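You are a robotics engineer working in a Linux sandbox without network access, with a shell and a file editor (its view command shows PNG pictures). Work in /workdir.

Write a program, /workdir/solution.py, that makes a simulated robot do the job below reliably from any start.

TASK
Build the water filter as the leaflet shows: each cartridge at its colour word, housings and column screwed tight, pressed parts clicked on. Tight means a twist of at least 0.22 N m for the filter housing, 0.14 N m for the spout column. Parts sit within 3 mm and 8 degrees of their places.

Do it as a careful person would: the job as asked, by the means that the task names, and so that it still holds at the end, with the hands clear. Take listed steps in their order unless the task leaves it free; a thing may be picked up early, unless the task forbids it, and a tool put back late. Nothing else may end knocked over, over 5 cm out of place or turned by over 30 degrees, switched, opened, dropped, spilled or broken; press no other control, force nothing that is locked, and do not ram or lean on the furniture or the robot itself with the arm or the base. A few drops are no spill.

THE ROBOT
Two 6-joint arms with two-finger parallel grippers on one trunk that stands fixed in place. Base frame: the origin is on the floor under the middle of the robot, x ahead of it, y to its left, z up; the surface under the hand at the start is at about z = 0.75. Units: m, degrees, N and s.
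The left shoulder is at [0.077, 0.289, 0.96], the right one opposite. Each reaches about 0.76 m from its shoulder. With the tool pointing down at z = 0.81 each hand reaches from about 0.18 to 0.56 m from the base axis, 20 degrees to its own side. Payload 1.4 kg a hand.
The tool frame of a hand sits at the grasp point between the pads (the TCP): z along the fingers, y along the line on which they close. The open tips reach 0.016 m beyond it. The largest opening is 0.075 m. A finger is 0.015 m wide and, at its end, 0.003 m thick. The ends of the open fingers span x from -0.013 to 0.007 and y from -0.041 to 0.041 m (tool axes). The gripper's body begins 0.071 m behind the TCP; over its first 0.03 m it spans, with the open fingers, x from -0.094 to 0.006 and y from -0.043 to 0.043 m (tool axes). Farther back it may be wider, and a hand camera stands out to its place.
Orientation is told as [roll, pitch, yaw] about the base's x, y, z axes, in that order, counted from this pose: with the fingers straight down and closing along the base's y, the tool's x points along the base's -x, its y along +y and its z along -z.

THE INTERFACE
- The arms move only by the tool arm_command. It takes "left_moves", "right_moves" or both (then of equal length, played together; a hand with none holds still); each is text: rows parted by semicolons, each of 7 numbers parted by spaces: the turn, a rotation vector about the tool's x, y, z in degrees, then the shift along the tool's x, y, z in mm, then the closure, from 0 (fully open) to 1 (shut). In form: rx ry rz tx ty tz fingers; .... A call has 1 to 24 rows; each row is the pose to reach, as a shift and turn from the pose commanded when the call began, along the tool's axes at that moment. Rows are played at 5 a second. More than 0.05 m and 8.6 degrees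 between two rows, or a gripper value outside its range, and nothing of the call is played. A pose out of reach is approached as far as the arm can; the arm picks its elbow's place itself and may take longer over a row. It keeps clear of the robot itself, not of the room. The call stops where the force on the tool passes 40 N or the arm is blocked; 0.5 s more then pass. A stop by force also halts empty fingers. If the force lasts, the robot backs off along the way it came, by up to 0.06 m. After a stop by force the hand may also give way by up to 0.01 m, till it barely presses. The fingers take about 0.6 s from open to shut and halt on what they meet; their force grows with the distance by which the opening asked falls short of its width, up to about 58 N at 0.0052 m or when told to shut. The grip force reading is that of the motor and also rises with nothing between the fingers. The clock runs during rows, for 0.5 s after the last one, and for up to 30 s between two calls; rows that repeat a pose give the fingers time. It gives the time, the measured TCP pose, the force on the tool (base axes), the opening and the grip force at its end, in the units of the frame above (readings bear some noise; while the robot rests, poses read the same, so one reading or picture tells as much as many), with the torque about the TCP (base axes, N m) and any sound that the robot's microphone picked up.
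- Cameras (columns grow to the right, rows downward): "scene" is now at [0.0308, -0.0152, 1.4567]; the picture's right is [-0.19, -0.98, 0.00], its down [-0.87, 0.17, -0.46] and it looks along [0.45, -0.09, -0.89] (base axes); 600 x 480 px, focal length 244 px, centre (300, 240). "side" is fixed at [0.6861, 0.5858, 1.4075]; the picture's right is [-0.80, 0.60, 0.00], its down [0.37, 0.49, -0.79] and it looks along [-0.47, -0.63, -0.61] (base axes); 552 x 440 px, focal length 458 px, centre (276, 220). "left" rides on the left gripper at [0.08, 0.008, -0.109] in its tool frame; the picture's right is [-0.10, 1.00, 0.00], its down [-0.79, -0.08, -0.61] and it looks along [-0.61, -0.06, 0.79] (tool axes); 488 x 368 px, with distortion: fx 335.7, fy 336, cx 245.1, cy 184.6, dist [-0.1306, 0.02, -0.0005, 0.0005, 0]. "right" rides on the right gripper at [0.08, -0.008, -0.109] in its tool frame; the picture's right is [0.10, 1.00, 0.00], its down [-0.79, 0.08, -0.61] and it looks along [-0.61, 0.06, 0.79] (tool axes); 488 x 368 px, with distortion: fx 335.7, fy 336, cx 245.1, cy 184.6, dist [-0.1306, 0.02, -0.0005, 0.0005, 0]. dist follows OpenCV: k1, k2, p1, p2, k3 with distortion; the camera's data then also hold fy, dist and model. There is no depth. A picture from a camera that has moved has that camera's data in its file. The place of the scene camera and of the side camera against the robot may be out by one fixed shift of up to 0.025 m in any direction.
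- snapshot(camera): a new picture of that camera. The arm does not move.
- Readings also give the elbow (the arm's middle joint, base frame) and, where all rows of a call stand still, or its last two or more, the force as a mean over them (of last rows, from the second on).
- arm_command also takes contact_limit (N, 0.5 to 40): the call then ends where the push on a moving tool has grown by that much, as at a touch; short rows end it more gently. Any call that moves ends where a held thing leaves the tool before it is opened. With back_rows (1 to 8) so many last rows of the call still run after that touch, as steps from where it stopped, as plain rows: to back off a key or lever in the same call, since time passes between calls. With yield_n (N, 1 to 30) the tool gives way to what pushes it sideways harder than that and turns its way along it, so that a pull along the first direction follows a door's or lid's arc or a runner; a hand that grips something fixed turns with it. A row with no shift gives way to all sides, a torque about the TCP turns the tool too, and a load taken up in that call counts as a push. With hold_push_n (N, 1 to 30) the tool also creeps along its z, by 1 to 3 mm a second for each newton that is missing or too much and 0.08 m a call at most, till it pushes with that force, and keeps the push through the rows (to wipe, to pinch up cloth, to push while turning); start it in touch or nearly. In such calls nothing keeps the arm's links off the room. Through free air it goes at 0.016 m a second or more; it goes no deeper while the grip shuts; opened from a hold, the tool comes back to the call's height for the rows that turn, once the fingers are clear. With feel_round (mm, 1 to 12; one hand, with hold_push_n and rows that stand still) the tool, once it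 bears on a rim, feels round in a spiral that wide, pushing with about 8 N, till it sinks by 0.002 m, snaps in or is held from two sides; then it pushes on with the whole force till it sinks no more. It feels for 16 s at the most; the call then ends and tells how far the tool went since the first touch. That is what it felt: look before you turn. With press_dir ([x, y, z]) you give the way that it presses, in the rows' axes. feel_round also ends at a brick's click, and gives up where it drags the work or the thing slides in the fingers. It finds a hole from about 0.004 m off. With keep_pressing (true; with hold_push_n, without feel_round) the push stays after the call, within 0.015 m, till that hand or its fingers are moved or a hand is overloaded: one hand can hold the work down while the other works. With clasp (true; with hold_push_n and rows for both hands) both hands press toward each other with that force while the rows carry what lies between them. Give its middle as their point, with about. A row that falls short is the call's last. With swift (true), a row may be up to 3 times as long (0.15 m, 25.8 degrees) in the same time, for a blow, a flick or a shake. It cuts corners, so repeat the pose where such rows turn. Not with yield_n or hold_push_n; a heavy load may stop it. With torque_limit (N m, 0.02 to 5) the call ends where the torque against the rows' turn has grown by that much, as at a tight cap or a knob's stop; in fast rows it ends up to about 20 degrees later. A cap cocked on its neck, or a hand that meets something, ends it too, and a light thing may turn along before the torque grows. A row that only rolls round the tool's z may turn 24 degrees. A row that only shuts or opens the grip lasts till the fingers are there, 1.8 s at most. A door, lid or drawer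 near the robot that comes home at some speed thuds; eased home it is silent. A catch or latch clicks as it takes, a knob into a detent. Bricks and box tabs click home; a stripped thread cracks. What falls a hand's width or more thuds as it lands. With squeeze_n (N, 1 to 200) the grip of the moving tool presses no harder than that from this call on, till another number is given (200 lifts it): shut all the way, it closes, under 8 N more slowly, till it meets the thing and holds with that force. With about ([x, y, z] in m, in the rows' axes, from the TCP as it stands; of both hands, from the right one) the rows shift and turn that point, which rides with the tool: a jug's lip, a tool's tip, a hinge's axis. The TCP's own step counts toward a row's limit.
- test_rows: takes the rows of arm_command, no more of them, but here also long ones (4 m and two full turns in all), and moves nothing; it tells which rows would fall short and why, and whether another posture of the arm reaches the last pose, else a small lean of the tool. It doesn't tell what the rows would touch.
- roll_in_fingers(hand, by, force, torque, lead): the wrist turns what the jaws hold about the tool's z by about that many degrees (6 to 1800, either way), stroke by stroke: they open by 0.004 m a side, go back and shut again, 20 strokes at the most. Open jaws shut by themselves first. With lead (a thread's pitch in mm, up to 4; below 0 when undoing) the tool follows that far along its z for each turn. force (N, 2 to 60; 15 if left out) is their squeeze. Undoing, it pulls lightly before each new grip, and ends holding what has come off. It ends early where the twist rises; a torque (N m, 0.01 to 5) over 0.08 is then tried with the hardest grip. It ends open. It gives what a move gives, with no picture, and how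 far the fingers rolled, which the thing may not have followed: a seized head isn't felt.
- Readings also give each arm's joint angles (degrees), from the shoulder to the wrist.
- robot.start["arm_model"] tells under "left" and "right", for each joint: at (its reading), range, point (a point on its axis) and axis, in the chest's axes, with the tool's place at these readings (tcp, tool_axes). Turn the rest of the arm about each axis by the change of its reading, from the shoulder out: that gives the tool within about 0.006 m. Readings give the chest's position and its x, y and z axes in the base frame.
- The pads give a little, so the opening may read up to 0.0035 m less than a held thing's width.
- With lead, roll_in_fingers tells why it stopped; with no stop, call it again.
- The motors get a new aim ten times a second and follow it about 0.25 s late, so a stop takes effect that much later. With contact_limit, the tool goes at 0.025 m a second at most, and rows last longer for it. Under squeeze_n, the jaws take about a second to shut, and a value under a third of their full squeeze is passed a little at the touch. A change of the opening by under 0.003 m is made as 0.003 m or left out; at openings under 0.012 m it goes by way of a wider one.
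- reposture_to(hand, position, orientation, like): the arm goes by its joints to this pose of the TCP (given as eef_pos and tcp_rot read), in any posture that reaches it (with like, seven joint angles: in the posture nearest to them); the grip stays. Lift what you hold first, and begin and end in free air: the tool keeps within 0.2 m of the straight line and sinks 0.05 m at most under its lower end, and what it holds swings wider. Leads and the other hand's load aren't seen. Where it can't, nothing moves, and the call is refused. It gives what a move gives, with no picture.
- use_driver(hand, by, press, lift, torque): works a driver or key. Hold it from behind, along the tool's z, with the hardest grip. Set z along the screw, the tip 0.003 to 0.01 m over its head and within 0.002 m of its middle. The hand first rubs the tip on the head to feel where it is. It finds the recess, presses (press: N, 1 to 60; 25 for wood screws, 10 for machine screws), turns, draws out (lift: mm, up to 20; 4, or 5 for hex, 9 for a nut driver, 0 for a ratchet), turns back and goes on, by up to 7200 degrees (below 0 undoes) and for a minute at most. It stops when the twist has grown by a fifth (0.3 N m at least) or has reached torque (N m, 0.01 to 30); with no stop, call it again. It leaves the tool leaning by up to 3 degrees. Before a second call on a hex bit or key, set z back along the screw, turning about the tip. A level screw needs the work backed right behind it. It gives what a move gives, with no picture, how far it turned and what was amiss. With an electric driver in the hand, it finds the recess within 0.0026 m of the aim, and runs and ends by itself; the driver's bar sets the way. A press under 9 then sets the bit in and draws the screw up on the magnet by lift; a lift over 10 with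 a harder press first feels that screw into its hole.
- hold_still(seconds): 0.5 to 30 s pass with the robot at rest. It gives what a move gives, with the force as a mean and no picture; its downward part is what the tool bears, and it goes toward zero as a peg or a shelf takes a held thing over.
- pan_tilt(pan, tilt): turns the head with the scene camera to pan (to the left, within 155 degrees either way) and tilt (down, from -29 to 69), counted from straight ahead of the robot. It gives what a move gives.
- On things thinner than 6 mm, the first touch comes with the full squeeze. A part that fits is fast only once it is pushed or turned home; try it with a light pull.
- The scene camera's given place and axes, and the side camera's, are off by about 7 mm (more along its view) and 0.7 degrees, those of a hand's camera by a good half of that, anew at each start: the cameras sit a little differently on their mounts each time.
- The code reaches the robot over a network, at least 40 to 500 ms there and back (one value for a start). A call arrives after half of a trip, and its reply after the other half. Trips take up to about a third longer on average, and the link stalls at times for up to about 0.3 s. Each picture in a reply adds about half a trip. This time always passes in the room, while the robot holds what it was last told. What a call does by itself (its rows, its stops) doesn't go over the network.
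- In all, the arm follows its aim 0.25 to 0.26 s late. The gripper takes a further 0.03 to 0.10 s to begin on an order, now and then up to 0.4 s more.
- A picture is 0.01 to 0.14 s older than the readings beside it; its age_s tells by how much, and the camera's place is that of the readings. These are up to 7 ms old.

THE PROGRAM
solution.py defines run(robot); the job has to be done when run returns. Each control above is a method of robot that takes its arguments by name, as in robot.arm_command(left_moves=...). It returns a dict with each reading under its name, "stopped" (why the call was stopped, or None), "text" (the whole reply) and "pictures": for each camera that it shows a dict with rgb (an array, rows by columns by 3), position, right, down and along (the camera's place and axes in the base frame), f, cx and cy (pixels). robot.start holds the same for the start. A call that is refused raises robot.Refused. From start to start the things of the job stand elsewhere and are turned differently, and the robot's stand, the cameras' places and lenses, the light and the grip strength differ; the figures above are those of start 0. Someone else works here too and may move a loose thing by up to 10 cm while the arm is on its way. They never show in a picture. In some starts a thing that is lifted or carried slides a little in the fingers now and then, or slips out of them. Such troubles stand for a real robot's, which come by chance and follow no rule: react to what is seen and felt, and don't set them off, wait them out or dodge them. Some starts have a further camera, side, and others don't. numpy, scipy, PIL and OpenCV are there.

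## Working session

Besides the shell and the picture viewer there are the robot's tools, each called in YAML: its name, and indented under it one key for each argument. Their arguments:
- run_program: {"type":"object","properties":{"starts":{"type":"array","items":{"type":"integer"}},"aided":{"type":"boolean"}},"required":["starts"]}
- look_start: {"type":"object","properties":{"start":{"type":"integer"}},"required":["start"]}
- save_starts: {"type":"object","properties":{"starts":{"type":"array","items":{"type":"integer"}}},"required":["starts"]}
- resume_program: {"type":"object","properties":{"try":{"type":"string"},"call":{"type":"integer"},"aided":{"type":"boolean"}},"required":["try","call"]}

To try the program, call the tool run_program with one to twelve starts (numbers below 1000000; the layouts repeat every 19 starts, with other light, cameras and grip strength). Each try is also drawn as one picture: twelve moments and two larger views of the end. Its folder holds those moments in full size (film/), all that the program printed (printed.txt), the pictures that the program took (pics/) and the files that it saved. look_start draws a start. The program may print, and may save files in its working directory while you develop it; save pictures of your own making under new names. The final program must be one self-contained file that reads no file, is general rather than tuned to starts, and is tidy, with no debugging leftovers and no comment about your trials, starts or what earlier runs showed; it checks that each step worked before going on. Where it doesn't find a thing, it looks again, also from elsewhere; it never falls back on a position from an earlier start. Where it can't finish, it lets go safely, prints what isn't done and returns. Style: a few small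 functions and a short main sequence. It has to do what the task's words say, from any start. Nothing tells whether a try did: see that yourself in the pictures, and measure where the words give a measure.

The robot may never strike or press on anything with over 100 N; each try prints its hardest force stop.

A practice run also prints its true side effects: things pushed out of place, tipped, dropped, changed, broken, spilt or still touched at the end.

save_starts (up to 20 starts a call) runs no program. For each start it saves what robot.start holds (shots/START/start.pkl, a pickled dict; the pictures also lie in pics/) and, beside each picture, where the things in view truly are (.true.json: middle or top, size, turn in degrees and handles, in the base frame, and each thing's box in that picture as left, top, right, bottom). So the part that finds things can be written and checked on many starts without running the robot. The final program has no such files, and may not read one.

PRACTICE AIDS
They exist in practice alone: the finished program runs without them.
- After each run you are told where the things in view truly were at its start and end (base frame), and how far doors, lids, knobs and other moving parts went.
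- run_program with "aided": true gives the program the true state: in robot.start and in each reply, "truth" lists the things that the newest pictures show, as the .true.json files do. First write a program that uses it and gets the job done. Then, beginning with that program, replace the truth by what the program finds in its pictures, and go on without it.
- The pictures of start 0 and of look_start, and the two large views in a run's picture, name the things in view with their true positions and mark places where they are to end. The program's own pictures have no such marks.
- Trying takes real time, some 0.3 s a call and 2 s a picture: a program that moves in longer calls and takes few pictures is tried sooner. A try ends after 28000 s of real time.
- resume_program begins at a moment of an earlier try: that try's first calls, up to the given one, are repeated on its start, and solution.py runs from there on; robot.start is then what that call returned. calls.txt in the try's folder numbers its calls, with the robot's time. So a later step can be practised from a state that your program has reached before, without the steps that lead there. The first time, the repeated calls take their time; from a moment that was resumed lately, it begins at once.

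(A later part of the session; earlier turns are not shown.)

```bash
cd /workdir && cat src/j_skills.py src/k_job.py
```

```text
# ---------------------------------------------------------------- picking and putting

def sightings(bench, hand, thing):
    """Views of a thing: from where the hand is, and then from other sides."""
    middle = thing.pose()[:3, 3] + UP * thing.shape.height / 2
    for T in itertools.chain([None], itertools.islice(bench.vantages(hand, middle), 3)):
        if T is not None:
            bench.move(hand, T)
        view = hand.look()
        if bench.on_base(middle):
            bench.see_base(view)
        yield view


def locate(bench, view, thing, shifts=()):
    """Notes where the view shows a loose thing. True if it does."""
    def standing(T, z):
        return T if ring else flat(*T[:2, 3], z, heading(T)) @ frame(turn(1, rad(thing.part.lean)))

    old, ring = thing.pose(), thing.kind == 'seal'
    thing.put(standing(old, TABLE + DECK if bench.on_base(old[:3, 3]) else TRAY))
    doubt = spread((7, 7, 1), (5, 5, 2.5)) if ring else spread((.3, .3, 1), (5, 5, 1.8))
    T, quality = bench.measure(view, thing, doubt, shifts)
    seen = quality >= (.33 if thing.kind in ('column', 'strainer', 'elbow', 'seal') else SEEN)
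    thing.put(standing(T, T[2, 3]) if seen else old)
    return seen


def holds(hand, grip):
    return -3 * MM < hand.width - grip.width < 2.2 * MM


def pick_up(bench, hand, thing, grip):
    """Grips a thing from above, and lifts it."""
    if apart(hand.pose(), thing.pose() @ grip.frame) > 12 * MM or differ(hand.pose(), thing.pose() @ grip.frame, 200, 15):
        bench.move(hand, raised(thing.pose() @ grip.frame, clear_of(thing, grip)))
    hand.go(raised(thing.pose() @ grip.frame, 10 * MM), step=15 * MM)
    hand.go(thing.pose() @ grip.frame, step=5 * MM, free=False)
    if thing.kind != 'seal' and locate(bench, hand.look(), thing) and differ(hand.pose(), thing.pose() @ grip.frame, 3.5, 5):
        hand.go(thing.pose() @ grip.frame, step=5 * MM, free=False)
    say('   at grasp', deg(inv(thing.pose() @ grip.frame) @ hand.pose()))
    if not differ(hand.pose(), thing.pose() @ grip.frame, 9, 8):
        hand.jaws(0, 6 if thing.kind == 'seal' else 2, squeeze_n=thing.part.squeeze)
    say('   width %.1f of %.1f' % (hand.width*1000, grip.width*1000))
    if not holds(hand, grip):
        thing.failed.append(hand.pose())
        if hand.width < grip.width / 2:
            bench.lose(thing)
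        withdraw(hand, thing, grip)
        raise Mishap(f'the fingers missed the {thing.kind}')
    if thing.kind not in ('seal', 'spout') and not bench.on_base(thing.pose()[:3, 3]):
        bench.vacant.append(thing.pose()[:3, 3])
    hand.load, hand.grip = thing, grip
    thing.put(thing.pose(), hand.pose)
    thing.local[1, 3] -= carry(thing.local, (0, WALL * MM * (thing.kind == 'seal'), grip.level))[1]
    gripped = hand.pose()
    lifted = raised(gripped, min(clear_of(thing, grip), 35 * MM))
    hand.go(lifted, step=10 * MM)
    say('   lag %.1f' % ((lifted[2,3]-hand.pose()[2,3])*1000))
    if thing.kind == 'seal' and lifted[2, 3] - hand.pose()[2, 3] > 7.5 * MM:
        hand.go(gripped, step=3 * MM, free=False)
        thing.failed.append(hand.pose())
        let_go(hand, thing.pose(), world)
        raise Mishap('the tray came up with the seal')
    if thing.shape.tall:
        with contextlib.suppress(Mishap):
            inspect(bench, hand)
    if hand.grip.level > grip.level + 8 * MM:
        say('   SLID %.1f' % ((hand.grip.level-grip.level)*1000))
        hand.go(hand.nearest(raised(hand.pose(), hand.grip.level - grip.level)), step=10 * MM)


def withdraw(hand, thing, grip):
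    """Eases off, opens and rises clear of the thing."""
    hand.play(hand.q)
    hand.jaws(grip.width + ROOM)
    hand.go(hand.nearest(raised(hand.pose(), clear_of(thing, grip))), step=12 * MM)


def let_go(hand, T, carrier):
    thing, hand.load = hand.load, None
    thing.put(T, carrier)
    withdraw(hand, thing, hand.grip)


def in_fingers(bench, view, thing, grip):
    """The pose of a held thing that has either kept its place in the fingers or slid, and how well that suits the view."""
    def shifts(depth):
        ahead = unit(np.cross(view.tool[:3, 1], UP))
        return np.array([ahead * x + UP * z for x in np.arange(-7.5, 8, 1.5) for z in np.arange(1.5, -depth, -1.5)]) * MM

    if thing.kind == 'seal':
        kept, slid = bench.measure(view, thing, spread(4, 3)), bench.measure(view, thing, spread(12, 7), grid(15, 2 * MM))
        return slid if slid[1] > 1.35 * kept[1] or kept[1] < SEEN else kept
    lean, depth = (2.5, min((thing.shape.height - grip.level) / MM, 54)) if thing.shape.tall else (1, 5)
    kept = bench.measure(view, thing, spread((.7, 1 if thing.shape.keyed else lean, 1), (2.5, 1.5, 2), grip.level), shifts(2))
    slid = bench.measure(view, thing, spread((1, 7, 1), (3, 1.5, depth / 2), grip.level), shifts(depth))
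    gain = np.subtract(*(agreement(view, thing.shape, T, level=True)[0] for T, _ in (slid, kept)))
    lower = slid[0][2, 3] < kept[0][2, 3] + 2 * MM
    return slid if lower and gain > .15 and slid[1] > kept[1] or kept[1] < SEEN and gain > 0 else kept


def inspect(bench, hand):
    """Looks how the held thing lies in the fingers. Gives the view."""
    thing, view = hand.load, hand.look()
    T, quality = in_fingers(bench, view, thing, hand.grip)
    if quality < SEEN or not holds(hand, hand.grip):
        raise Mishap(f'the {thing.kind} does not lie well in the fingers')
    level = hand.grip.level + thing.pose()[2, 3] - T[2, 3]
    thing.put(T)
    hand.grip = hand.grip._replace(frame=inv(thing.local), level=level)
    return view


def put_down(bench, hand, T):
    """Stands the held thing at the pose T."""
    bench.move(hand, hand.holding(raised(T, 20 * MM)))
    with contextlib.suppress(Mishap):
        inspect(bench, hand)
    hand.go(hand.holding(raised(T, 10 * MM)), hand.holding(raised(T, -5 * MM)), step=4 * MM, free=False)
    say('   put down', deg(inv(T) @ hand.load.pose()))
    let_go(hand, flat(*hand.load.pose()[:2, 3], T[2, 3], heading(T)), world)


def fetch(bench, kind, seat):
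    """Gets a part of this kind into a hand that can take it to the seat, if need be by way of a spot between."""
    for _ in range(10):
        things = bench.loose(kind)
        target = seat_site(bench, things[0], seat)
        thing = min(things, key=lambda thing: min(plan(bench, grips(kind), Site(bench, thing, thing.pose()), target).cost, 20)
                    + 30 * apart(thing.pose(), target.T))
        total, (_, hand, grip, poses), direct = plan_transfer(bench, thing, target)
        if total == np.inf:
            bench.lose(thing)
            raise Mishap(f'no hand can get at the {kind}')
        say('  plan', kind, (thing.pose()[:3,3]*1000).round(), '%.1f'%total, hand.side, 'direct' if direct else 'RELAY', about(poses[0] @ grip.frame), about(poses[1] @ grip.frame), 'level %d'%round(grip.level*1000))
        thing.put(poses[0])
        hand.opening = min(grip.width + ROOM, OPEN)
        bench.move(hand, raised(poses[0] @ grip.frame, clear_of(thing, grip)))
        if not any(locate(bench, view, thing, grid(15, 2 * MM)) for view in sightings(bench, hand, thing)):
            say('  NOT THERE')
            bench.lose(thing)
        elif not differ(poses[0], thing.pose(), 9, 12) and Site(bench, thing, thing.pose()).cost(hand, grip, thing.pose()) < total + 6:
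            pick_up(bench, hand, thing, grip)
            if direct:
                return hand
            put_down(bench, hand, poses[1])
    raise Mishap(f'the {kind} could not be fetched')


def recover(bench, keep):
    """After a mishap: gets the hands clear, and puts down what they still hold unless it is to be kept."""
    for hand in bench.hands:
        thing = hand.load
        if thing:
            thing.failed.append(hand.pose())
        hand.play(hand.q)
        if thing and not holds(hand, hand.grip):
            bench.lose(thing)
        if not hand.load:
            hand.jaws(max(hand.width + ROOM * (hand.opening < hand.width), hand.opening))
        for _ in range(8):
            if clearance(hand.pose(), hand.balls(), bench.obstacles(hand)) < 5 * MM:
                hand.go(hand.nearest(raised(hand.pose(), 25 * MM)), step=12 * MM)
        if hand.load and not keep:
            plans = [Site(bench, thing, T).best(hand, hand.grip) for T in free_spots(bench, thing)]
            put_down(bench, hand, min(plans, key=lambda plan: plan[0])[1])


# ---------------------------------------------------------------- mounting

# Where to feel for a hole, along and across the hand's heading.
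SEARCH = np.array([(1.7 * (i + j % 2 / 2), 1.5 * j, 0) for i in range(-5, 6) for j in range(-3, 4)]) * MM
ROCKING = (0, 0), (0, 4), (0, -4), (4, 0), (-4, 0), (0, 0)
PRESSED = {'elbow': 21, 'knob': 26, 'spout': 18}
# The thread's lead, and the twist to tighten it to, as read with the joints' friction in it.
THREADS = {'housing': (3 * MM, .5), 'column': (2 * MM, .42)}
SLEEVES = 'cap', *PRESSED, *THREADS
TURNS, FIRST_TURN = 3 * 360, 45
COLLAR = Shape([(0, 14, 23, CLEAR)])
ASKEW = frame(turn(0, rad(-16.5)), (0, MM, 7.5 * MM)), frame(turn(0, rad(-22)), (0, 3 * MM, 8.5 * MM))
PINCHES = [wall_grip(24, .5, pitch, turn + off, (off / 15) ** 2)._replace(width=8 * MM)
           for pitch in PITCHES for turn in (0, 180) for off in (0, 15, -15, 30, -30, 45, -45)]


def seat_site(bench, thing, seat):
    T = bench.rig.base() @ seat
    tops = [other.top() - T[2, 3] for other in bench.things if other is not thing and other.under(T, thing.shape)]
    rise = max(tops + [thing.part.entry * MM]) + 12 * MM
    return Site(bench, thing, T, rise, range(4 if thing.kind in THREADS else 1), PRESSED.get(thing.kind, 0))


def approach(bench, hand, seat):
    """Brings the held thing over its seat. Gives the pose that it is to have, as the camera sees it from there."""
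    thing, sure = hand.load, False
    for _ in range(4):
        site = seat_site(bench, thing, seat)
        cost, T = site.best(hand, hand.grip)
        if cost == np.inf:
            break
        goal, local = hand.holding(raised(T, site.rise)), inv(bench.rig.base()) @ T
        bench.move(hand, goal)
        view = inspect(bench, hand)
        sure |= bench.see_base(view)
        T = bench.rig.base() @ local
        for support in bench.things:
            if support.mounted and support.shape.height > 50 * MM and apart(support.pose(), T) < 15 * MM:
                seen, quality = bench.measure(view, support, spread(.4, (1.5, 1.5, 1)), grid(7, 2 * MM))
                if quality >= SEEN:
                    T, sure = frame(p=(seen - support.pose())[:3] @ [0, 0, support.shape.height, 1]) @ T, True
        if not sure:
            bench.find_base(hand)
            sure = True
        elif not differ(goal, hand.holding(raised(T, site.rise)), 7, 5):
            return T
    raise Mishap(f'the {thing.kind} could not be brought to its place')


def feel_in(hand, T):
    """Gives, one after the other, poses near T over which the held thing seems to go in. As the camera errs most along
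    its line of sight, the height at which the rim is felt tells on which side the hole is, and how high the seat."""
    part, axes = hand.load.part, turn(2, heading(hand.pose() @ frame(DOWN)))
    depth, needed = {'housing': (4, -7), 'column': (7, 3.3)}.get(hand.load.kind, (8, 3.3))
    offsets, rims, rise = list(SEARCH), [], 0
    for _ in range(14):
        likeliest = np.clip(.85 * (np.median(rims) - .8 * MM), -4 * MM, 4 * MM) if rims and needed > 0 else 0
        offset = offsets.pop(norm(np.subtract(offsets, [likeliest, 0, 0]) * [1, 1.4, 1], axis=1).argmin())
        seat = frame(p=axes @ offset + UP * rise) @ T
        say('     offset', offset[:2]*1000)
        felt = hand.peck(raised(seat, part.entry * MM), depth * MM)
        if felt > needed * MM:
            yield seat
        rims.append(felt - rise)
        rise = np.clip(-rims[0] - MM, 0, 5 * MM) * (needed > 0)
        hand.go(hand.holding(raised(seat, (part.entry + 7) * MM)), step=5 * MM, free=False)
    raise Mishap(f'the {hand.load.kind} did not go in')


def set_in(hand, T):
    """Lowers the held thing onto its seat near the pose T, till it rests there. Gives that seat."""
    hand.heard, entry = '', hand.load.part.entry * MM
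    needed = min(entry / 2 + MM, 1 if hand.load.kind in SLEEVES else hand.grip.level - 2.5 * MM)
    for seat in feel_in(hand, T):
        hand.go(hand.holding(seat), step=4 * MM, free=False)
        height = hand.push(seat, 2.3)
        say('    pushed', deg(inv(seat) @ hand.load.pose()))
        if entry - height > needed or 'snap' in hand.heard:
            return seat


def press_on(hand, seat):
    """Pushes the held thing ever harder till it clicks."""
    most = PRESSED[hand.load.kind]
    pushes = [(force, 0, 0) for force in np.linspace(3, most, 5)[1:]] + [(most + 4, *lean) for lean in ROCKING]
    for force, *lean in pushes:
        if 'snap' not in hand.heard:
            hand.push(seat @ twist([*rad(lean), 0, 0, 0, 0]), force)
            say('    push %.0f'%force, lean, '%.1f'%(hand.height_over(seat)*1000), hand.heard, hand.robot.last[hand.side+'_ft_force'], hand.robot.last[hand.side+'_ft_torque'])
    hand.push(seat, 0)
    say('    eased', deg(inv(seat) @ hand.load.pose()))
    if 'snap' not in hand.heard:
        raise Mishap(f'the {hand.load.kind} did not click')


def swing(hand, T, G, first, last, step=7, **options):
    """Turns the tool, whose pose in the frame T is G, clockwise round T's upright from one angle to another.
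    Gives the angle reached, and whether a twist stopped it."""
    angles = np.linspace(first, last, int(abs(last - first) / step) + 2)[1:]
    poses = [T @ flat(0, 0, 0, -rad(angle)) @ G for angle in angles]
    stopped = hand.follow(poses, free=last < first, swift=step > 8, **options)
    return -np.degrees(heading(inv(T) @ hand.pose() @ inv(G))), stopped


def start_thread(hand, T):
    """Turns the held thing onto its thread till a pull shows that it has caught."""
    for seat in feel_in(hand, T):
        height = hand.push(seat, 2)
        swing(hand, raised(seat, height - 2 * MM), hand.grip.frame, 0, FIRST_TURN)
        turned = seat @ flat(0, 0, 0, -rad(FIRST_TURN))
        lift = hand.push(turned, -3) - height
        say('    thread height %.1f lift %.1f'%(height*1000, lift*1000))
        if lift < 5 * MM:
            hand.push(turned, 0)
            hand.load.turned = FIRST_TURN
            return
        swing(hand, raised(seat, height + lift), hand.grip.frame, FIRST_TURN, 0)


def tighten(hand, T, G, first, last, torque):
    """Turns on in small steps till the twist at rest is this high. Gives the angle reached, and whether it is."""
    for aim in np.arange(first + 2, last + 1, 2):
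        angle, _ = swing(hand, T, G, aim - 1, aim, rest=2)
        say('      static %.0f %.1f'%(aim-first,angle-first), hand.torque, hand.heard)
        if hand.torque >= torque:
            break
    return angle, hand.torque >= torque


def screw_home(bench, thing, seat):
    """Turns a thing down its thread stroke by stroke, and tightens it slowly."""
    (lead, torque), base = THREADS[thing.kind], bench.rig.base
    hand, grip, start, span = plan_strokes(bench, thing)
    say('  strokes', hand.side, about(start @ grip.frame), span, 'level %d'%round(grip.level*1000))
    hand.opening = min(grip.width + ROOM, OPEN)
    above = raised(start @ grip.frame, clear_of(thing, grip))
    bench.move(hand, above)
    found = (bench.measure(view, thing, spread(.3, (1.5, 1.5, 3)), grid(11, 2 * MM)) for view in sightings(bench, hand, thing))
    axis = next((T for T, quality in found if quality >= SEEN), None)
    low = flat(*(thing.pose() if axis is None else axis)[:2, 3], (base() @ seat)[2, 3], heading(start))
    angle, snug = 0, False
    if differ(hand.pose(), above, 15, 8):
        bench.move(hand, above)
    hand.go(raised(low, lead * max(TURNS - thing.turned, 0) / 360) @ grip.frame, step=10 * MM)
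    for _ in range(2 * TURNS // span):
        T = raised(low, lead * max(TURNS - thing.turned, 0) / 360)
        first = min(angle, max(span / 2 - 15, 0)) if snug else 0
        swing(hand, T, grip.frame, angle, first, 15)
        hand.jaws(0, squeeze_n=58 if snug else 20)
        if not holds(hand, grip):
            if axis is None:
                bench.lose(thing)
            raise Mishap(f'the fingers missed the {thing.kind}')
        if snug:
            angle, stopped = tighten(hand, T, grip.frame, first, min(first + 32, span), torque)
        elif thing.turned + span < TURNS - 40:
            angle, stopped = swing(hand, T, grip.frame, first, span, 13)
        else:
            angle, stopped = swing(hand, T, grip.frame, first, span, torque_limit=.15)
        thing.turned += angle - first
        say('    stroke', snug, '%.0f..%.0f'%(first, angle), 'turned %.0f'%thing.turned, stopped, hand.robot.last[hand.side+'_ft_torque'], deg(inv(T) @ hand.pose() @ inv(grip.frame))[3:], hand.heard)
        if snug and stopped:
            withdraw(hand, thing, grip)
            return check_seated(bench, hand, thing, seat)
        snug = stopped
        hand.opening = grip.width + ROOM
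    raise Mishap(f'the {thing.kind} did not come tight')


def low_side(view, seat):
    """How surely a seal is round the collar at the seat, and the heading of its low side if it hangs askew there."""
    ring, eye, found = circle(UP * 2.3 * MM, WALL * MM, 0, 48)[0], carry(inv(seat), view.pose[:3, 3]), []
    for angle, askew in (None, None), *itertools.product(rad(range(0, 360, 15)), ASKEW):
        points = ring if angle is None else carry(flat(0, 0, 0, angle) @ askew, ring)
        pixels, seen = view.sight(points, seat)
        seen &= COLLAR.visible(points, eye)
        found.append((sample(likeness(view, BLACK), pixels)[seen].sum() / 255 / (seen.sum() + 1), angle))
    say('    seal flat %.2f'%found[0][0], 'hang %.2f %.0f'%(max(found[1:])[0], np.degrees(max(found[1:])[1])))
    return max(found, key=lambda one: one[0])


def lay_seal(hand, T):
    """Lowers the held seal over its collar till the fingertips are at the rim."""
    tips = carry(hand.holding(T), np.array([(6.5, 0, 16), (-6, 0, 16)]) * MM)[:, 2].min()
    low = hand.holding(raised(T, T[2, 3] - MM - tips))
    hand.go(raised(low, 12 * MM), low, step=3 * MM, free=False)
    say('    release', deg(inv(T) @ hand.load.pose()))


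def settle_seal(bench, hand, thing):
    """Where a seal hangs askew on its collar, pinches its low side to the collar and lifts that till it falls."""
    for _ in range(4):
        found = (low_side(view, thing.pose()) for view in sightings(bench, hand, thing))
        sure, angle = next((one for one in found if one[0] > .5), (0, None))
        if not sure:
            bench.lose(thing)
        if angle is None:
            break
        _, hand, grip, poses = plan(bench, PINCHES, Site(bench, thing, thing.pose() @ flat(0, 0, 0, angle), 35 * MM, keyed=True))
        hand.opening = grip.width + ROOM
        say('    pinch', hand.side, about(poses[0] @ grip.frame))
        bench.move(hand, raised(poses[0] @ grip.frame, 35 * MM))
        hand.go(poses[0] @ grip.frame, step=4 * MM, free=False)
        hand.jaws(0, 6, squeeze_n=3)
        say('    width %.1f'%(hand.width*1000), deg(inv(poses[0] @ grip.frame) @ hand.pose()), SEALS(thing))
        hand.go(raised(hand.pose(), 26 * MM), step=3 * MM, free=False, until='left the tool')
        say('    width %.1f'%(hand.width*1000), deg(inv(poses[0] @ grip.frame) @ hand.pose()), SEALS(thing))
        hand.jaws(grip.width + ROOM)
        hand.go(raised(poses[0] @ grip.frame, 40 * MM), step=10 * MM)
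    if angle is not None or not sure:
        raise Mishap('the seal did not lie down round its collar')
    thing.mounted = True


def check_seated(bench, hand, thing, seat):
    """Looks, if need be from several sides, whether a thing sits on its seat. Gives how far it is turned, in degrees."""
    thing.put(bench.rig.base() @ seat, bench.rig.base)
    hidden = -1 if thing.kind in SLEEVES else thing.part.entry * MM
    for view in sightings(bench, hand, thing):
        T, quality = bench.measure(view, thing, spread(1, (1.5, 1.5, 2)), grid(5, 2 * MM), hidden)
        angle = heading(inv(thing.pose()) @ T)
        if quality >= SEEN and not differ(T, swivelled(thing.pose(), angle), 4.5, 7):
            thing.mounted = True
            return np.degrees(angle)
    bench.lose(thing)
    raise Mishap(f'the {thing.kind} was not seen on its seat')


def turn_back(bench, hand, thing, angle):
    """Turns a thing that the hand has just mounted clockwise by this angle."""
    T, grip = thing.pose(), hand.grip
    start = swivelled(T, rad(angle / 2)) @ grip.frame
    bench.move(hand, raised(start, clear_of(thing, grip)))
    hand.go(start, step=5 * MM, free=False)
    hand.jaws(0, squeeze_n=30)
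    say('    turn back %.1f'%angle, swing(hand, T, grip.frame, -angle / 2, angle / 2, 2, torque_limit=.3), hand.torque, hand.width)
    withdraw(hand, thing, grip)


def mount(bench, kind, seat):
    """Puts a part of this kind on its seat, or goes on with one that is on the way there."""
    started = [thing for thing in bench.things if thing.kind == kind and thing.carrier == bench.rig.base and not thing.mounted]
    if started and kind in THREADS:
        return screw_home(bench, started[0], seat)
    if started and kind == 'seal':
        return settle_seal(bench, bench.nearer(started[0].pose()[:3, 3]), started[0])
    hand = next((hand for hand in bench.hands if hand.load), None) or fetch(bench, kind, seat)
    thing, T = hand.load, approach(bench, hand, seat)
    if kind == 'seal':
        lay_seal(hand, T)
        let_go(hand, raised(bench.rig.base() @ seat, -thing.part.seat * MM), bench.rig.base)
        say('    truth', SEALS(thing))
        return settle_seal(bench, hand, thing)
    if kind in THREADS:
        start_thread(hand, T)
        let_go(hand, raised(bench.rig.base() @ seat, 3 * THREADS[kind][0]), bench.rig.base)
        return screw_home(bench, thing, seat)
    T = set_in(hand, T)
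    if kind in PRESSED:
        press_on(hand, T)
    let_go(hand, bench.rig.base() @ seat, bench.rig.base)
    for _ in range(3):
        angle = check_seated(bench, hand, thing, seat)
        if not thing.shape.keyed or abs(angle) < 4:
            break
        turn_back(bench, hand, thing, angle)


# ---------------------------------------------------------------- the job

def leaflet(rig):
    """The parts and their places on the base, in the leaflet's order."""
    colours = 'white cartridge', 'black cartridge', 'orange cartridge'
    sockets = sorted(range(3), key=lambda k: carry(rig.base(), SOCKETS[k])[1])
    return ([('seal', SOCKETS[k]) for k in sockets] + [(colours[k], SOCKETS[k]) for k in sockets]
            + [(kind, SOCKETS[k]) for kind in ('cap', 'housing') for k in sockets]
            + [('strainer', INLET), ('limiter', OUTLET), ('elbow', INLET), ('column', OUTLET), ('knob', PIN), ('spout', OUTLET)])


def persist(bench, action, *arguments):
    """Does a step, and tries again after a mishap."""
    for attempt in range(6):
        try:
            if attempt:
                recover(bench, keep=attempt % 2 or arguments[:1] == ('spout',))
            return action(bench, *arguments)
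        except Mishap as mishap:
            say('  MISHAP', mishap)
            trouble = mishap
    raise Unfinished(trouble)


def run(robot):
    bench, steps = Bench(robot), None
    try:
        persist(bench, Bench.take_stock)
        steps = leaflet(bench.rig)
        while steps:
            kind, place = steps[0]
            mark(bench, steps)
            persist(bench, mount, kind, flat(*place + UP * PARTS[kind].seat * MM, -np.pi / 2))
            steps.pop(0)
    except Unfinished as trouble:
        print(f'Stopped: {trouble}. Not mounted:', ', '.join(kind for kind, _ in steps) if steps else 'all parts')
        with contextlib.suppress(Mishap):
            recover(bench, keep=False)
    for hand in bench.hands:
        with contextlib.suppress(Mishap):
            hand.go(*bench.route(hand, hand.parking))
```

```bash
cd /workdir && cat src/e_hand.py src/dev.py
```

```text
# ---------------------------------------------------------------- one arm

FRICTION = rad([.27, .8, .58, .42, .35, .35])
STIFFNESS = np.array([80, 80, 80, 10, 10, 10])
BACKLASH = rad([.07, 0, 0, 0, 0, 0])
OPEN = 75 * MM


def camera_pose(picture):
    u, _, v = np.linalg.svd(np.c_[picture['right'], picture['down'], picture['along']])
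    return frame(u @ v, picture['position'])


class Hand:
    """One arm. It takes and gives true poses, and leads each joint by as much as friction holds it back."""

    def __init__(self, robot, rig, side):
        self.robot, self.rig, self.side, self.root = robot, rig, side, Rig.ROOT[side]
        self.outward, self.way, self.read, self.opening, self.asked = np.sign(self.root[1, 3]), np.zeros(6), None, OPEN, OPEN
        self.trusted, self.aligned, self.brightest, self.heard, self.load, self.grip = True, False, 0, '', None, None
        self.parking = tool((.26, self.outward * .42, 1), 10, self.outward * 20)
        self.note(robot.start)
        self.aim = self.read.copy()
        self.mount = inv(self.root @ forward(self.read)) @ camera_pose(robot.start['pictures'][side])

    def note(self, reply):
        turned = Rotation.from_euler('xyz', reply[self.side + '_tcp_rot'], degrees=True).as_matrix()
        self.note_pose(frame(turned @ DOWN, reply[self.side + '_eef_pos']))
        self.width, self.torque = reply[self.side + '_width'], reply[self.side + '_ft_torque'][2]
        self.heard += str(reply.get('heard', ''))

    def note_pose(self, T):
        read = inverse(inv(self.root) @ T)
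        if self.read is not None:
            self.way = np.where(abs(read - self.read) > rad(.15), np.sign(read - self.read), self.way)
        self.read, self.q = read, read - BACKLASH * self.way

    def pose(self):
        return self.rig.tool(self.side, self.q)

    def joints(self, T):
        return self.rig.joints(self.side, T)

    def balls(self):
        """Balls in the tool frame that stand for the gripper and what it holds."""
        held = carry(self.load.local, self.load.shape.corners) if self.load else np.zeros((0, 3))
        return np.vstack([gripper_balls(round(max(self.width, self.opening), 2)), np.pad(held, ((0, 0), (0, 1)))])

    def azimuth(self, point):
        return np.degrees(np.arctan2(*(point - self.root[:3, 3])[1::-1]))

    def reaches(self, T):
        return self.room(self.joints(T), max(self.width, self.opening)) > 0

    def room(self, q, width):
        """The gap that the hand, opened to this width, keeps to the trunk and the upper arm at these joint angles."""
        T, balls = forward(q), gripper_balls(round(width, 3))
        if not np.all((q > LOW) & (q < HIGH)):
            return -1
        if T[0, 3] > .32:
            return 1
        x, y, z = turn(1, -q[1]) @ (turn(2, -q[0]) @ carry(T, (.09, 0, -.121)) - [.02, 0, 0])
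        return min(clearance(self.root @ T, balls[18:-2], TRUNK) - 6 * MM, clearance(self.root @ T, balls[-2:], TRUNK),
                   norm([x, max(abs(y) - .02, 0), min(z, 0)]) - .062)

    def nearest(self, T, inward=0):
        """The pose drawn in toward the shoulder, and farther in or leaning forward where it is out of reach."""
        out = unit((T[:3, 3] - self.root[:3, 3]) * [1, 1, 0])
        for back, lean in sorted(itertools.product(range(-60, 201, 15), range(0, 41, 8)), key=lambda c: abs(c[0]) + 3 * c[1]):
            pose = frame(twist([*np.cross(out, UP) * rad(lean), 0, 0, 0])[:3, :3] @ T[:3, :3], T[:3, 3] - out * (inward + back * MM))
            if self.reaches(pose) and self.joints(pose)[2] > LOW[2] + rad(4):
                return pose

    def send(self, aims, **options):
        """Plays these joint aims as rows."""
        back, rows = inv(forward(self.aim)), []
        for aim in aims:
            x = untwist(back @ forward(aim))
            rows.append(' '.join(f'{v:.3f}' for v in (*np.degrees(x[:3]), *x[3:] / MM, 1 - self.opening / OPEN)))
        try:
            reply = self.robot.arm_command(**{self.side + '_moves': '; '.join(rows)}, **options)
        except self.robot.Refused as refusal:
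            raise Mishap(refusal)
        self.note(reply)
        self.aim, self.asked = aims[-1].copy(), self.opening
        if reply['stopped'] or any('out of reach' in key for key in reply):
            self.aim, self.trusted = self.read.copy(), False
            return reply['stopped'] or 'the arm was blocked' * differ(forward(self.read), forward(aims[-1]), 15, 10)

    def play(self, *aims, rest=1, until='torque grew', **options):
        """Sets the fingers, goes through these joint aims and rests at the last. True if the expected stop ended that."""
        rows, stretch = [self.aim], 3 if options.get('swift') else 1
        for aim in aims:
            rows += in_steps(rows[-1], aim, stretch)
        rows = rows[int(self.opening == self.asked):] + rows[-1:] * rest
        while rows:
            rows[:1] = in_steps(self.aim, rows[0], stretch)
            stopped, rows = self.send(rows[:24], **options), rows[24:]
            if stopped and until not in stopped:
                raise Mishap(stopped)
            if stopped:
                return True
        return False

    def follow(self, poses, free=True, **options):
        """Moves through these poses. After a free move, the joints' lag shows where the aim really is."""
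        start, at, aims, lead = self.q, self.q.copy(), [], self.aim - self.q
        for pose in poses:
            q = np.clip(self.joints(pose), LOW - .02, HIGH + .02)
            going = abs(q - at) > rad(.07)
            lead[going], at[going] = (FRICTION * np.sign(q - at))[going], q[going]
            aims.append(q + lead)
        stopped = self.play(*aims, **options)
        if free and not stopped:
            slid = (abs(self.q - start) > rad(1)) & (abs(lead) == FRICTION)
            self.aim += slid * (.5 if self.trusted else 1) * (self.q + lead - self.aim)
            self.aim, self.trusted = self.q + np.clip(self.aim - self.q, -1.3 * FRICTION, 1.3 * FRICTION), True
        return stopped

    def path(self, goals, step=35 * MM):
        poses = [self.pose()]
        for goal in goals:
            poses += sweep(self.root, poses[-1], goal, step)
            poses += poses[-1:] * (step > 20 * MM and goal is not goals[-1])
        return poses[1:]

    def go(self, *goals, step=35 * MM, **options):
        return self.follow(self.path(goals, step), **options)

    def holding(self, T):
        """The tool's pose that puts the held thing at the pose T."""
        return T @ inv(self.load.local)

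    def push(self, T, force):
        """Pushes the held thing down along the upright through T with this force. Gives its height over T."""
        G = self.holding(raised(T, self.height_over(T)))
        self.play(self.pressing(G, self.load.local, force), rest=3, until='blocked')
        return self.height_over(T)

    def pressing(self, G, local, force):
        """The joint aim with which the tool at the pose G pushes a thing, held at the pose local, down with this force."""
        q = self.joints(G)
        lead = FRICTION * np.sign(self.joints(raised(G, -force * MM / 10)) - q)
        return q + lead - force * self.motion(q, local)[:, 2] / STIFFNESS

    def peck(self, T, depth):
        """Sets the held thing down through the pose T by the shoulder joint alone, so that friction in the others
        cannot spoil its aim. Gives how far below T it got."""
        shoulder, bias = np.eye(6)[1], np.zeros(3)
        line = self.motion(self.joints(self.holding(T)), self.load.local)[1]
        for allowed in np.linspace(1, 2.2, 8) * MM:
            hover = frame(p=bias + line / line[2] * 4 * MM) @ self.holding(T)
            self.go(raised(hover, 10 * MM), hover, step=6 * MM)
            foot = self.load.pose()[:3, 3] - T[:3, 3]
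            miss = foot - line / line[2] * foot[2]
            if norm(miss) < allowed:
                break
            bias = np.clip(bias - .4 * miss, -2.5 * MM, 2.5 * MM)
        if norm(miss) > 4 * MM:
            raise Mishap('the hand is held up on its way')
        aim = np.where(shoulder, self.q + FRICTION, self.aim)
        self.play(*(aim - shoulder * (foot[2] + depth) / line[2] * k / 4 for k in range(1, 5)))
        say('     peck tries %d miss'%round((allowed/MM-1)/1.2*7+1),miss[:2]*1000,'depth %.1f'%(-self.height_over(T)*1000))
        return -self.height_over(T)

    def height_over(self, T):
        return self.load.pose()[2, 3] - T[2, 3]

    def motion(self, q, local):
        """How the foot of a thing, held at the pose local, moves with each joint."""
        feet = np.array([(self.rig.tool(self.side, q + d) @ local)[:3, 3] for d in np.eye(7, 6) * 1e-6])
        return (feet[:6] - feet[6]) / 1e-6

    def jaws(self, width, rest=1, **options):
        self.opening = min(width, OPEN)
        return self.play(rest=rest, **options)

    def look(self):
        """A new picture. The first ones with open fingers also tell how the camera sits on the hand."""
        picture = self.robot.snapshot(camera=self.side)['pictures'][self.side]
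        self.note_pose(camera_pose(picture) @ inv(self.mount))
        if not self.aligned and self.width > OPEN - MM / 2:
            self.brightest = np.maximum(self.brightest, picture['rgb'])
            self.aligned = any(self.rig.see_fingers(self, View({**picture, 'rgb': rgb}, self.rig.camera(self)))
                               for rgb in (picture['rgb'], self.brightest))
        view = View(picture, self.rig.camera(self))
        view.hand, view.q, view.tool = self, self.q, self.pose()
        view.gripper = view.project(gripper_pieces(self.width), view.tool)
        view.mask()
        return view


class Mishap(Exception):
    """A step did not go as meant, and may be tried again."""


class Unfinished(Exception):
    """The job cannot be finished."""


def in_steps(start, end, stretch):
    """Joint aims from start to end, near enough to each other for one row each."""
    x = untwist(inv(forward(start)) @ forward(end))
    if max(norm(x[:3]) / rad(8.4), norm(x[3:]) / (49 * MM)) < stretch and abs(end - start).max() < 1:
        return [end]
    return in_steps(start, (start + end) / 2, stretch) + in_steps((start + end) / 2, end, stretch)


def sweep(root, start, end, step):
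    """Poses from start to end, eased, on a line that bends round the arm's first joint where it is near that."""
    a, b = start[:3, 3] - root[:3, 3], end[:3, 3] - root[:3, 3]
    swings, outs = np.arctan2(*np.transpose([a, b])[1::-1]), norm([a[:2], b[:2]], axis=1)
    Ra, Rb = (turn(2, -swing) @ T[:3, :3] for swing, T in zip(swings, (start, end)))
    roll = inverse(inv(root) @ end)[5] - inverse(inv(root) @ start)[5]
    lean = Rotation.from_matrix(Ra.T @ Rb @ turn(2, -roll)).as_rotvec()
    count = int(1.25 * max(norm(b - a) / step, (norm(lean) + abs(roll - swings[1] + swings[0])) / rad(7.5))) + 1
    poses = []
    for t in np.arange(1, count + 1) / count:
        t = .5 * t + .5 * t * t * (3 - 2 * t)
        p = a + (b - a) * t
        p[:2] *= max(1, min(np.interp(t, (0, 1), outs), .35) / norm(p[:2]))
        R = turn(2, np.arctan2(p[1], p[0])) @ Ra @ cv2.Rodrigues(lean * t)[0] @ turn(2, roll * t)
        poses.append(frame(R, root[:3, 3] + p))
    return poses


import resource,pickle,time,traceback
np.set_printoptions(precision=1,suppress=True,linewidth=200)
LOG=[];_out=open('dev.txt','w');TIGHT=lambda *a:None;ONLY=None;STOP=None;BLOB=None;SPY=[]
def say(*a): print(*a,file=_out,flush=True)
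def deg(T): x=untwist(T);return np.r_[np.degrees(x[:3]),x[3:]*1000].round(1)
def about(T):
    yaw=np.arctan2(T[1,1],T[0,1])-np.pi/2;z=turn(2,-yaw)@T[:3,2]
    return 'p%d y%d'%(round(np.degrees(np.arctan2(z[0],-z[2]))),round((np.degrees(yaw)+180)%360-180))
def extra(r):
    return {k:str(v)[:90] for k,v in r.items() if not(k.startswith(('left_','right_','chest','head','stopped')) or k in('text','time_s','truth','pictures') or 'allow a turn' in k or 'so far' in k)}
class Spy:
    def __init__(s,robot): s.r=robot;s.start=robot.start;s.Refused=robot.Refused;s.n=0;s.last=robot.start;s.truth=robot.start.get('truth',[]);SPY.append(s)
    def __getattr__(s,name):
        def call(**k):
            s.n+=1;r=getattr(s.r,name)(**k);s.truth=r.get('truth',s.truth)
            if name=='snapshot': s.pic=r['pictures'][k['camera']]
            else:
                s.last=r;o={a:b for a,b in k.items() if not a.endswith('_moves')}
                LOG.append(('call',s.n,name,k,{a:b for a,b in r.items() if a not in('pictures','truth','text')}))
                if (r.get('stopped') and 'torque grew' not in r['stopped']) or extra(r): say('   #%d %.0fs'%(s.n,r['time_s']),o or '',(r.get('stopped') or '')[:90],extra(r) or '')
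            return r
        return call
_look=Hand.look;_rgb=open('rgb.bin','wb')
def look(h):
    v=_look(h);v.n=h.robot.n;p=dict(h.robot.pic);rgb=p.pop('rgb');p['at']=_rgb.tell(),rgb.shape;_rgb.write(np.ascontiguousarray(rgb).tobytes());_rgb.flush();v.rec=dict(pic=p,q=h.q.copy(),mount=h.mount,x=h.rig.x.copy(),P=h.rig.P.copy(),width=h.width,truth=h.robot.truth,fits=[],things=[(t.kind,t.pose(),t.mounted) for t in BENCH[0].things])
    LOG.append(('snap',h.robot.n,h.side,v.rec));return v
Hand.look=look
def fitted(view,thing,T,quality,seen):
    view.rec['fits'].append((thing.kind,thing.pose(),T,quality,view.pose.copy()))
    say('    #%d fit'%view.n,thing.kind[:9],'held' if view.hand.load is thing else '','q %.2f seen %.2f'%(quality,seen),deg(inv(thing.pose())@T)[:3],((T-thing.pose())[:3,3]*1000).round(1),'z %.1f'%(T[2,3]*1000))
def TRUE(name,p):
    c=[t for t in SPY[0].truth if name in t['name']]
    return min(c,key=lambda t:norm(np.array(t['centre'][:2])-p[:2])) if c else {}
def SEALS(thing): t=TRUE('seal',thing.pose()[:3,3]);return t and (t['tilt'],t['foot_top_z'])
VN={}
def VAR(hand,name,options):
    VN[name]=VN.get(name,int(abs(SPY[0].start['left_eef_pos'][0]*1e4+SPY[0].start['right_eef_pos'][1]*1e4)))+1;o=options[VN[name]%len(options)];say('    VAR',name,o);return o
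BENCH=[];_init=Bench.__init__
def init(b,robot): _init(b,robot);BENCH.append(b)
Bench.__init__=init
HK=('asked','way','read','q','opening','trusted','aligned','aim','mount','width')
def mark(b,steps):
    n=SPY[0].n;car=lambda t:'base' if t.carrier==b.rig.base else 'world'
    th=lambda L:[(t.kind,car(t),t.local,t.mounted) for t in L]
    LOG.append(('mark',n,dict(x=b.rig.x.copy(),P=b.rig.P.copy(),hands=[{k:copy.deepcopy(getattr(h,k)) for k in HK} for h in b.hands],things=th(b.things),vacant=list(b.vacant),left=len(steps))))
    say('MARK',n,'t=%.0f'%SPY[0].last['time_s'],'step',19-len(steps) if not ONLY else 0,steps[0][0],'cpu %.0f'%time.process_time())
    if STOP and 19-len(steps)>=STOP: raise Unfinished('dev stop')
def restore(b,d):
    b.rig.x,b.rig.P,b.rig.found=d['x'].copy(),d['P'].copy(),True;b.vacant=list(d['vacant']);b.things=[]
    for h,s in zip(b.hands,d['hands']): vars(h).update(s)
    for kind,car,local,mounted in d['things']:
        t=Thing(kind,local);t.carrier=b.rig.base if car=='base' else world;t.mounted=mounted;b.things.append(t)
_run=run
def run(robot):
    global leaflet
    spy=Spy(robot)
    if BLOB:
        spy.n,d,start=pickle.loads(zlib.decompress(base64.b85decode(BLOB)));spy.start=spy.last=start;_leaflet=leaflet
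        Bench.take_stock=lambda b:restore(b,d);leaflet=lambda rig:_leaflet(rig)[-d['left']:]
    elif ONLY:
        _leaflet=leaflet;leaflet=lambda rig:[_leaflet(rig)[k-1] for k in ONLY]
    if not BLOB: LOG.append(('start',{k:v for k,v in robot.start.items() if k.startswith(('left_','right_','time'))}|{'pictures':{s:{k:v for k,v in robot.start['pictures'][s].items() if k!='rgb'} for s in('left','right')}}))
    try: _run(spy)
    except Exception: say(traceback.format_exc());print('EXC')
    say('END',spy.n,'t=%.0f'%spy.last['time_s'],'cpu %.0f'%time.process_time(),'rss',resource.getrusage(0).ru_maxrss//1000)
    if BLOB: LOG.append(('start',start))
    pickle.dump(LOG,open('log.pkl','wb'))
```

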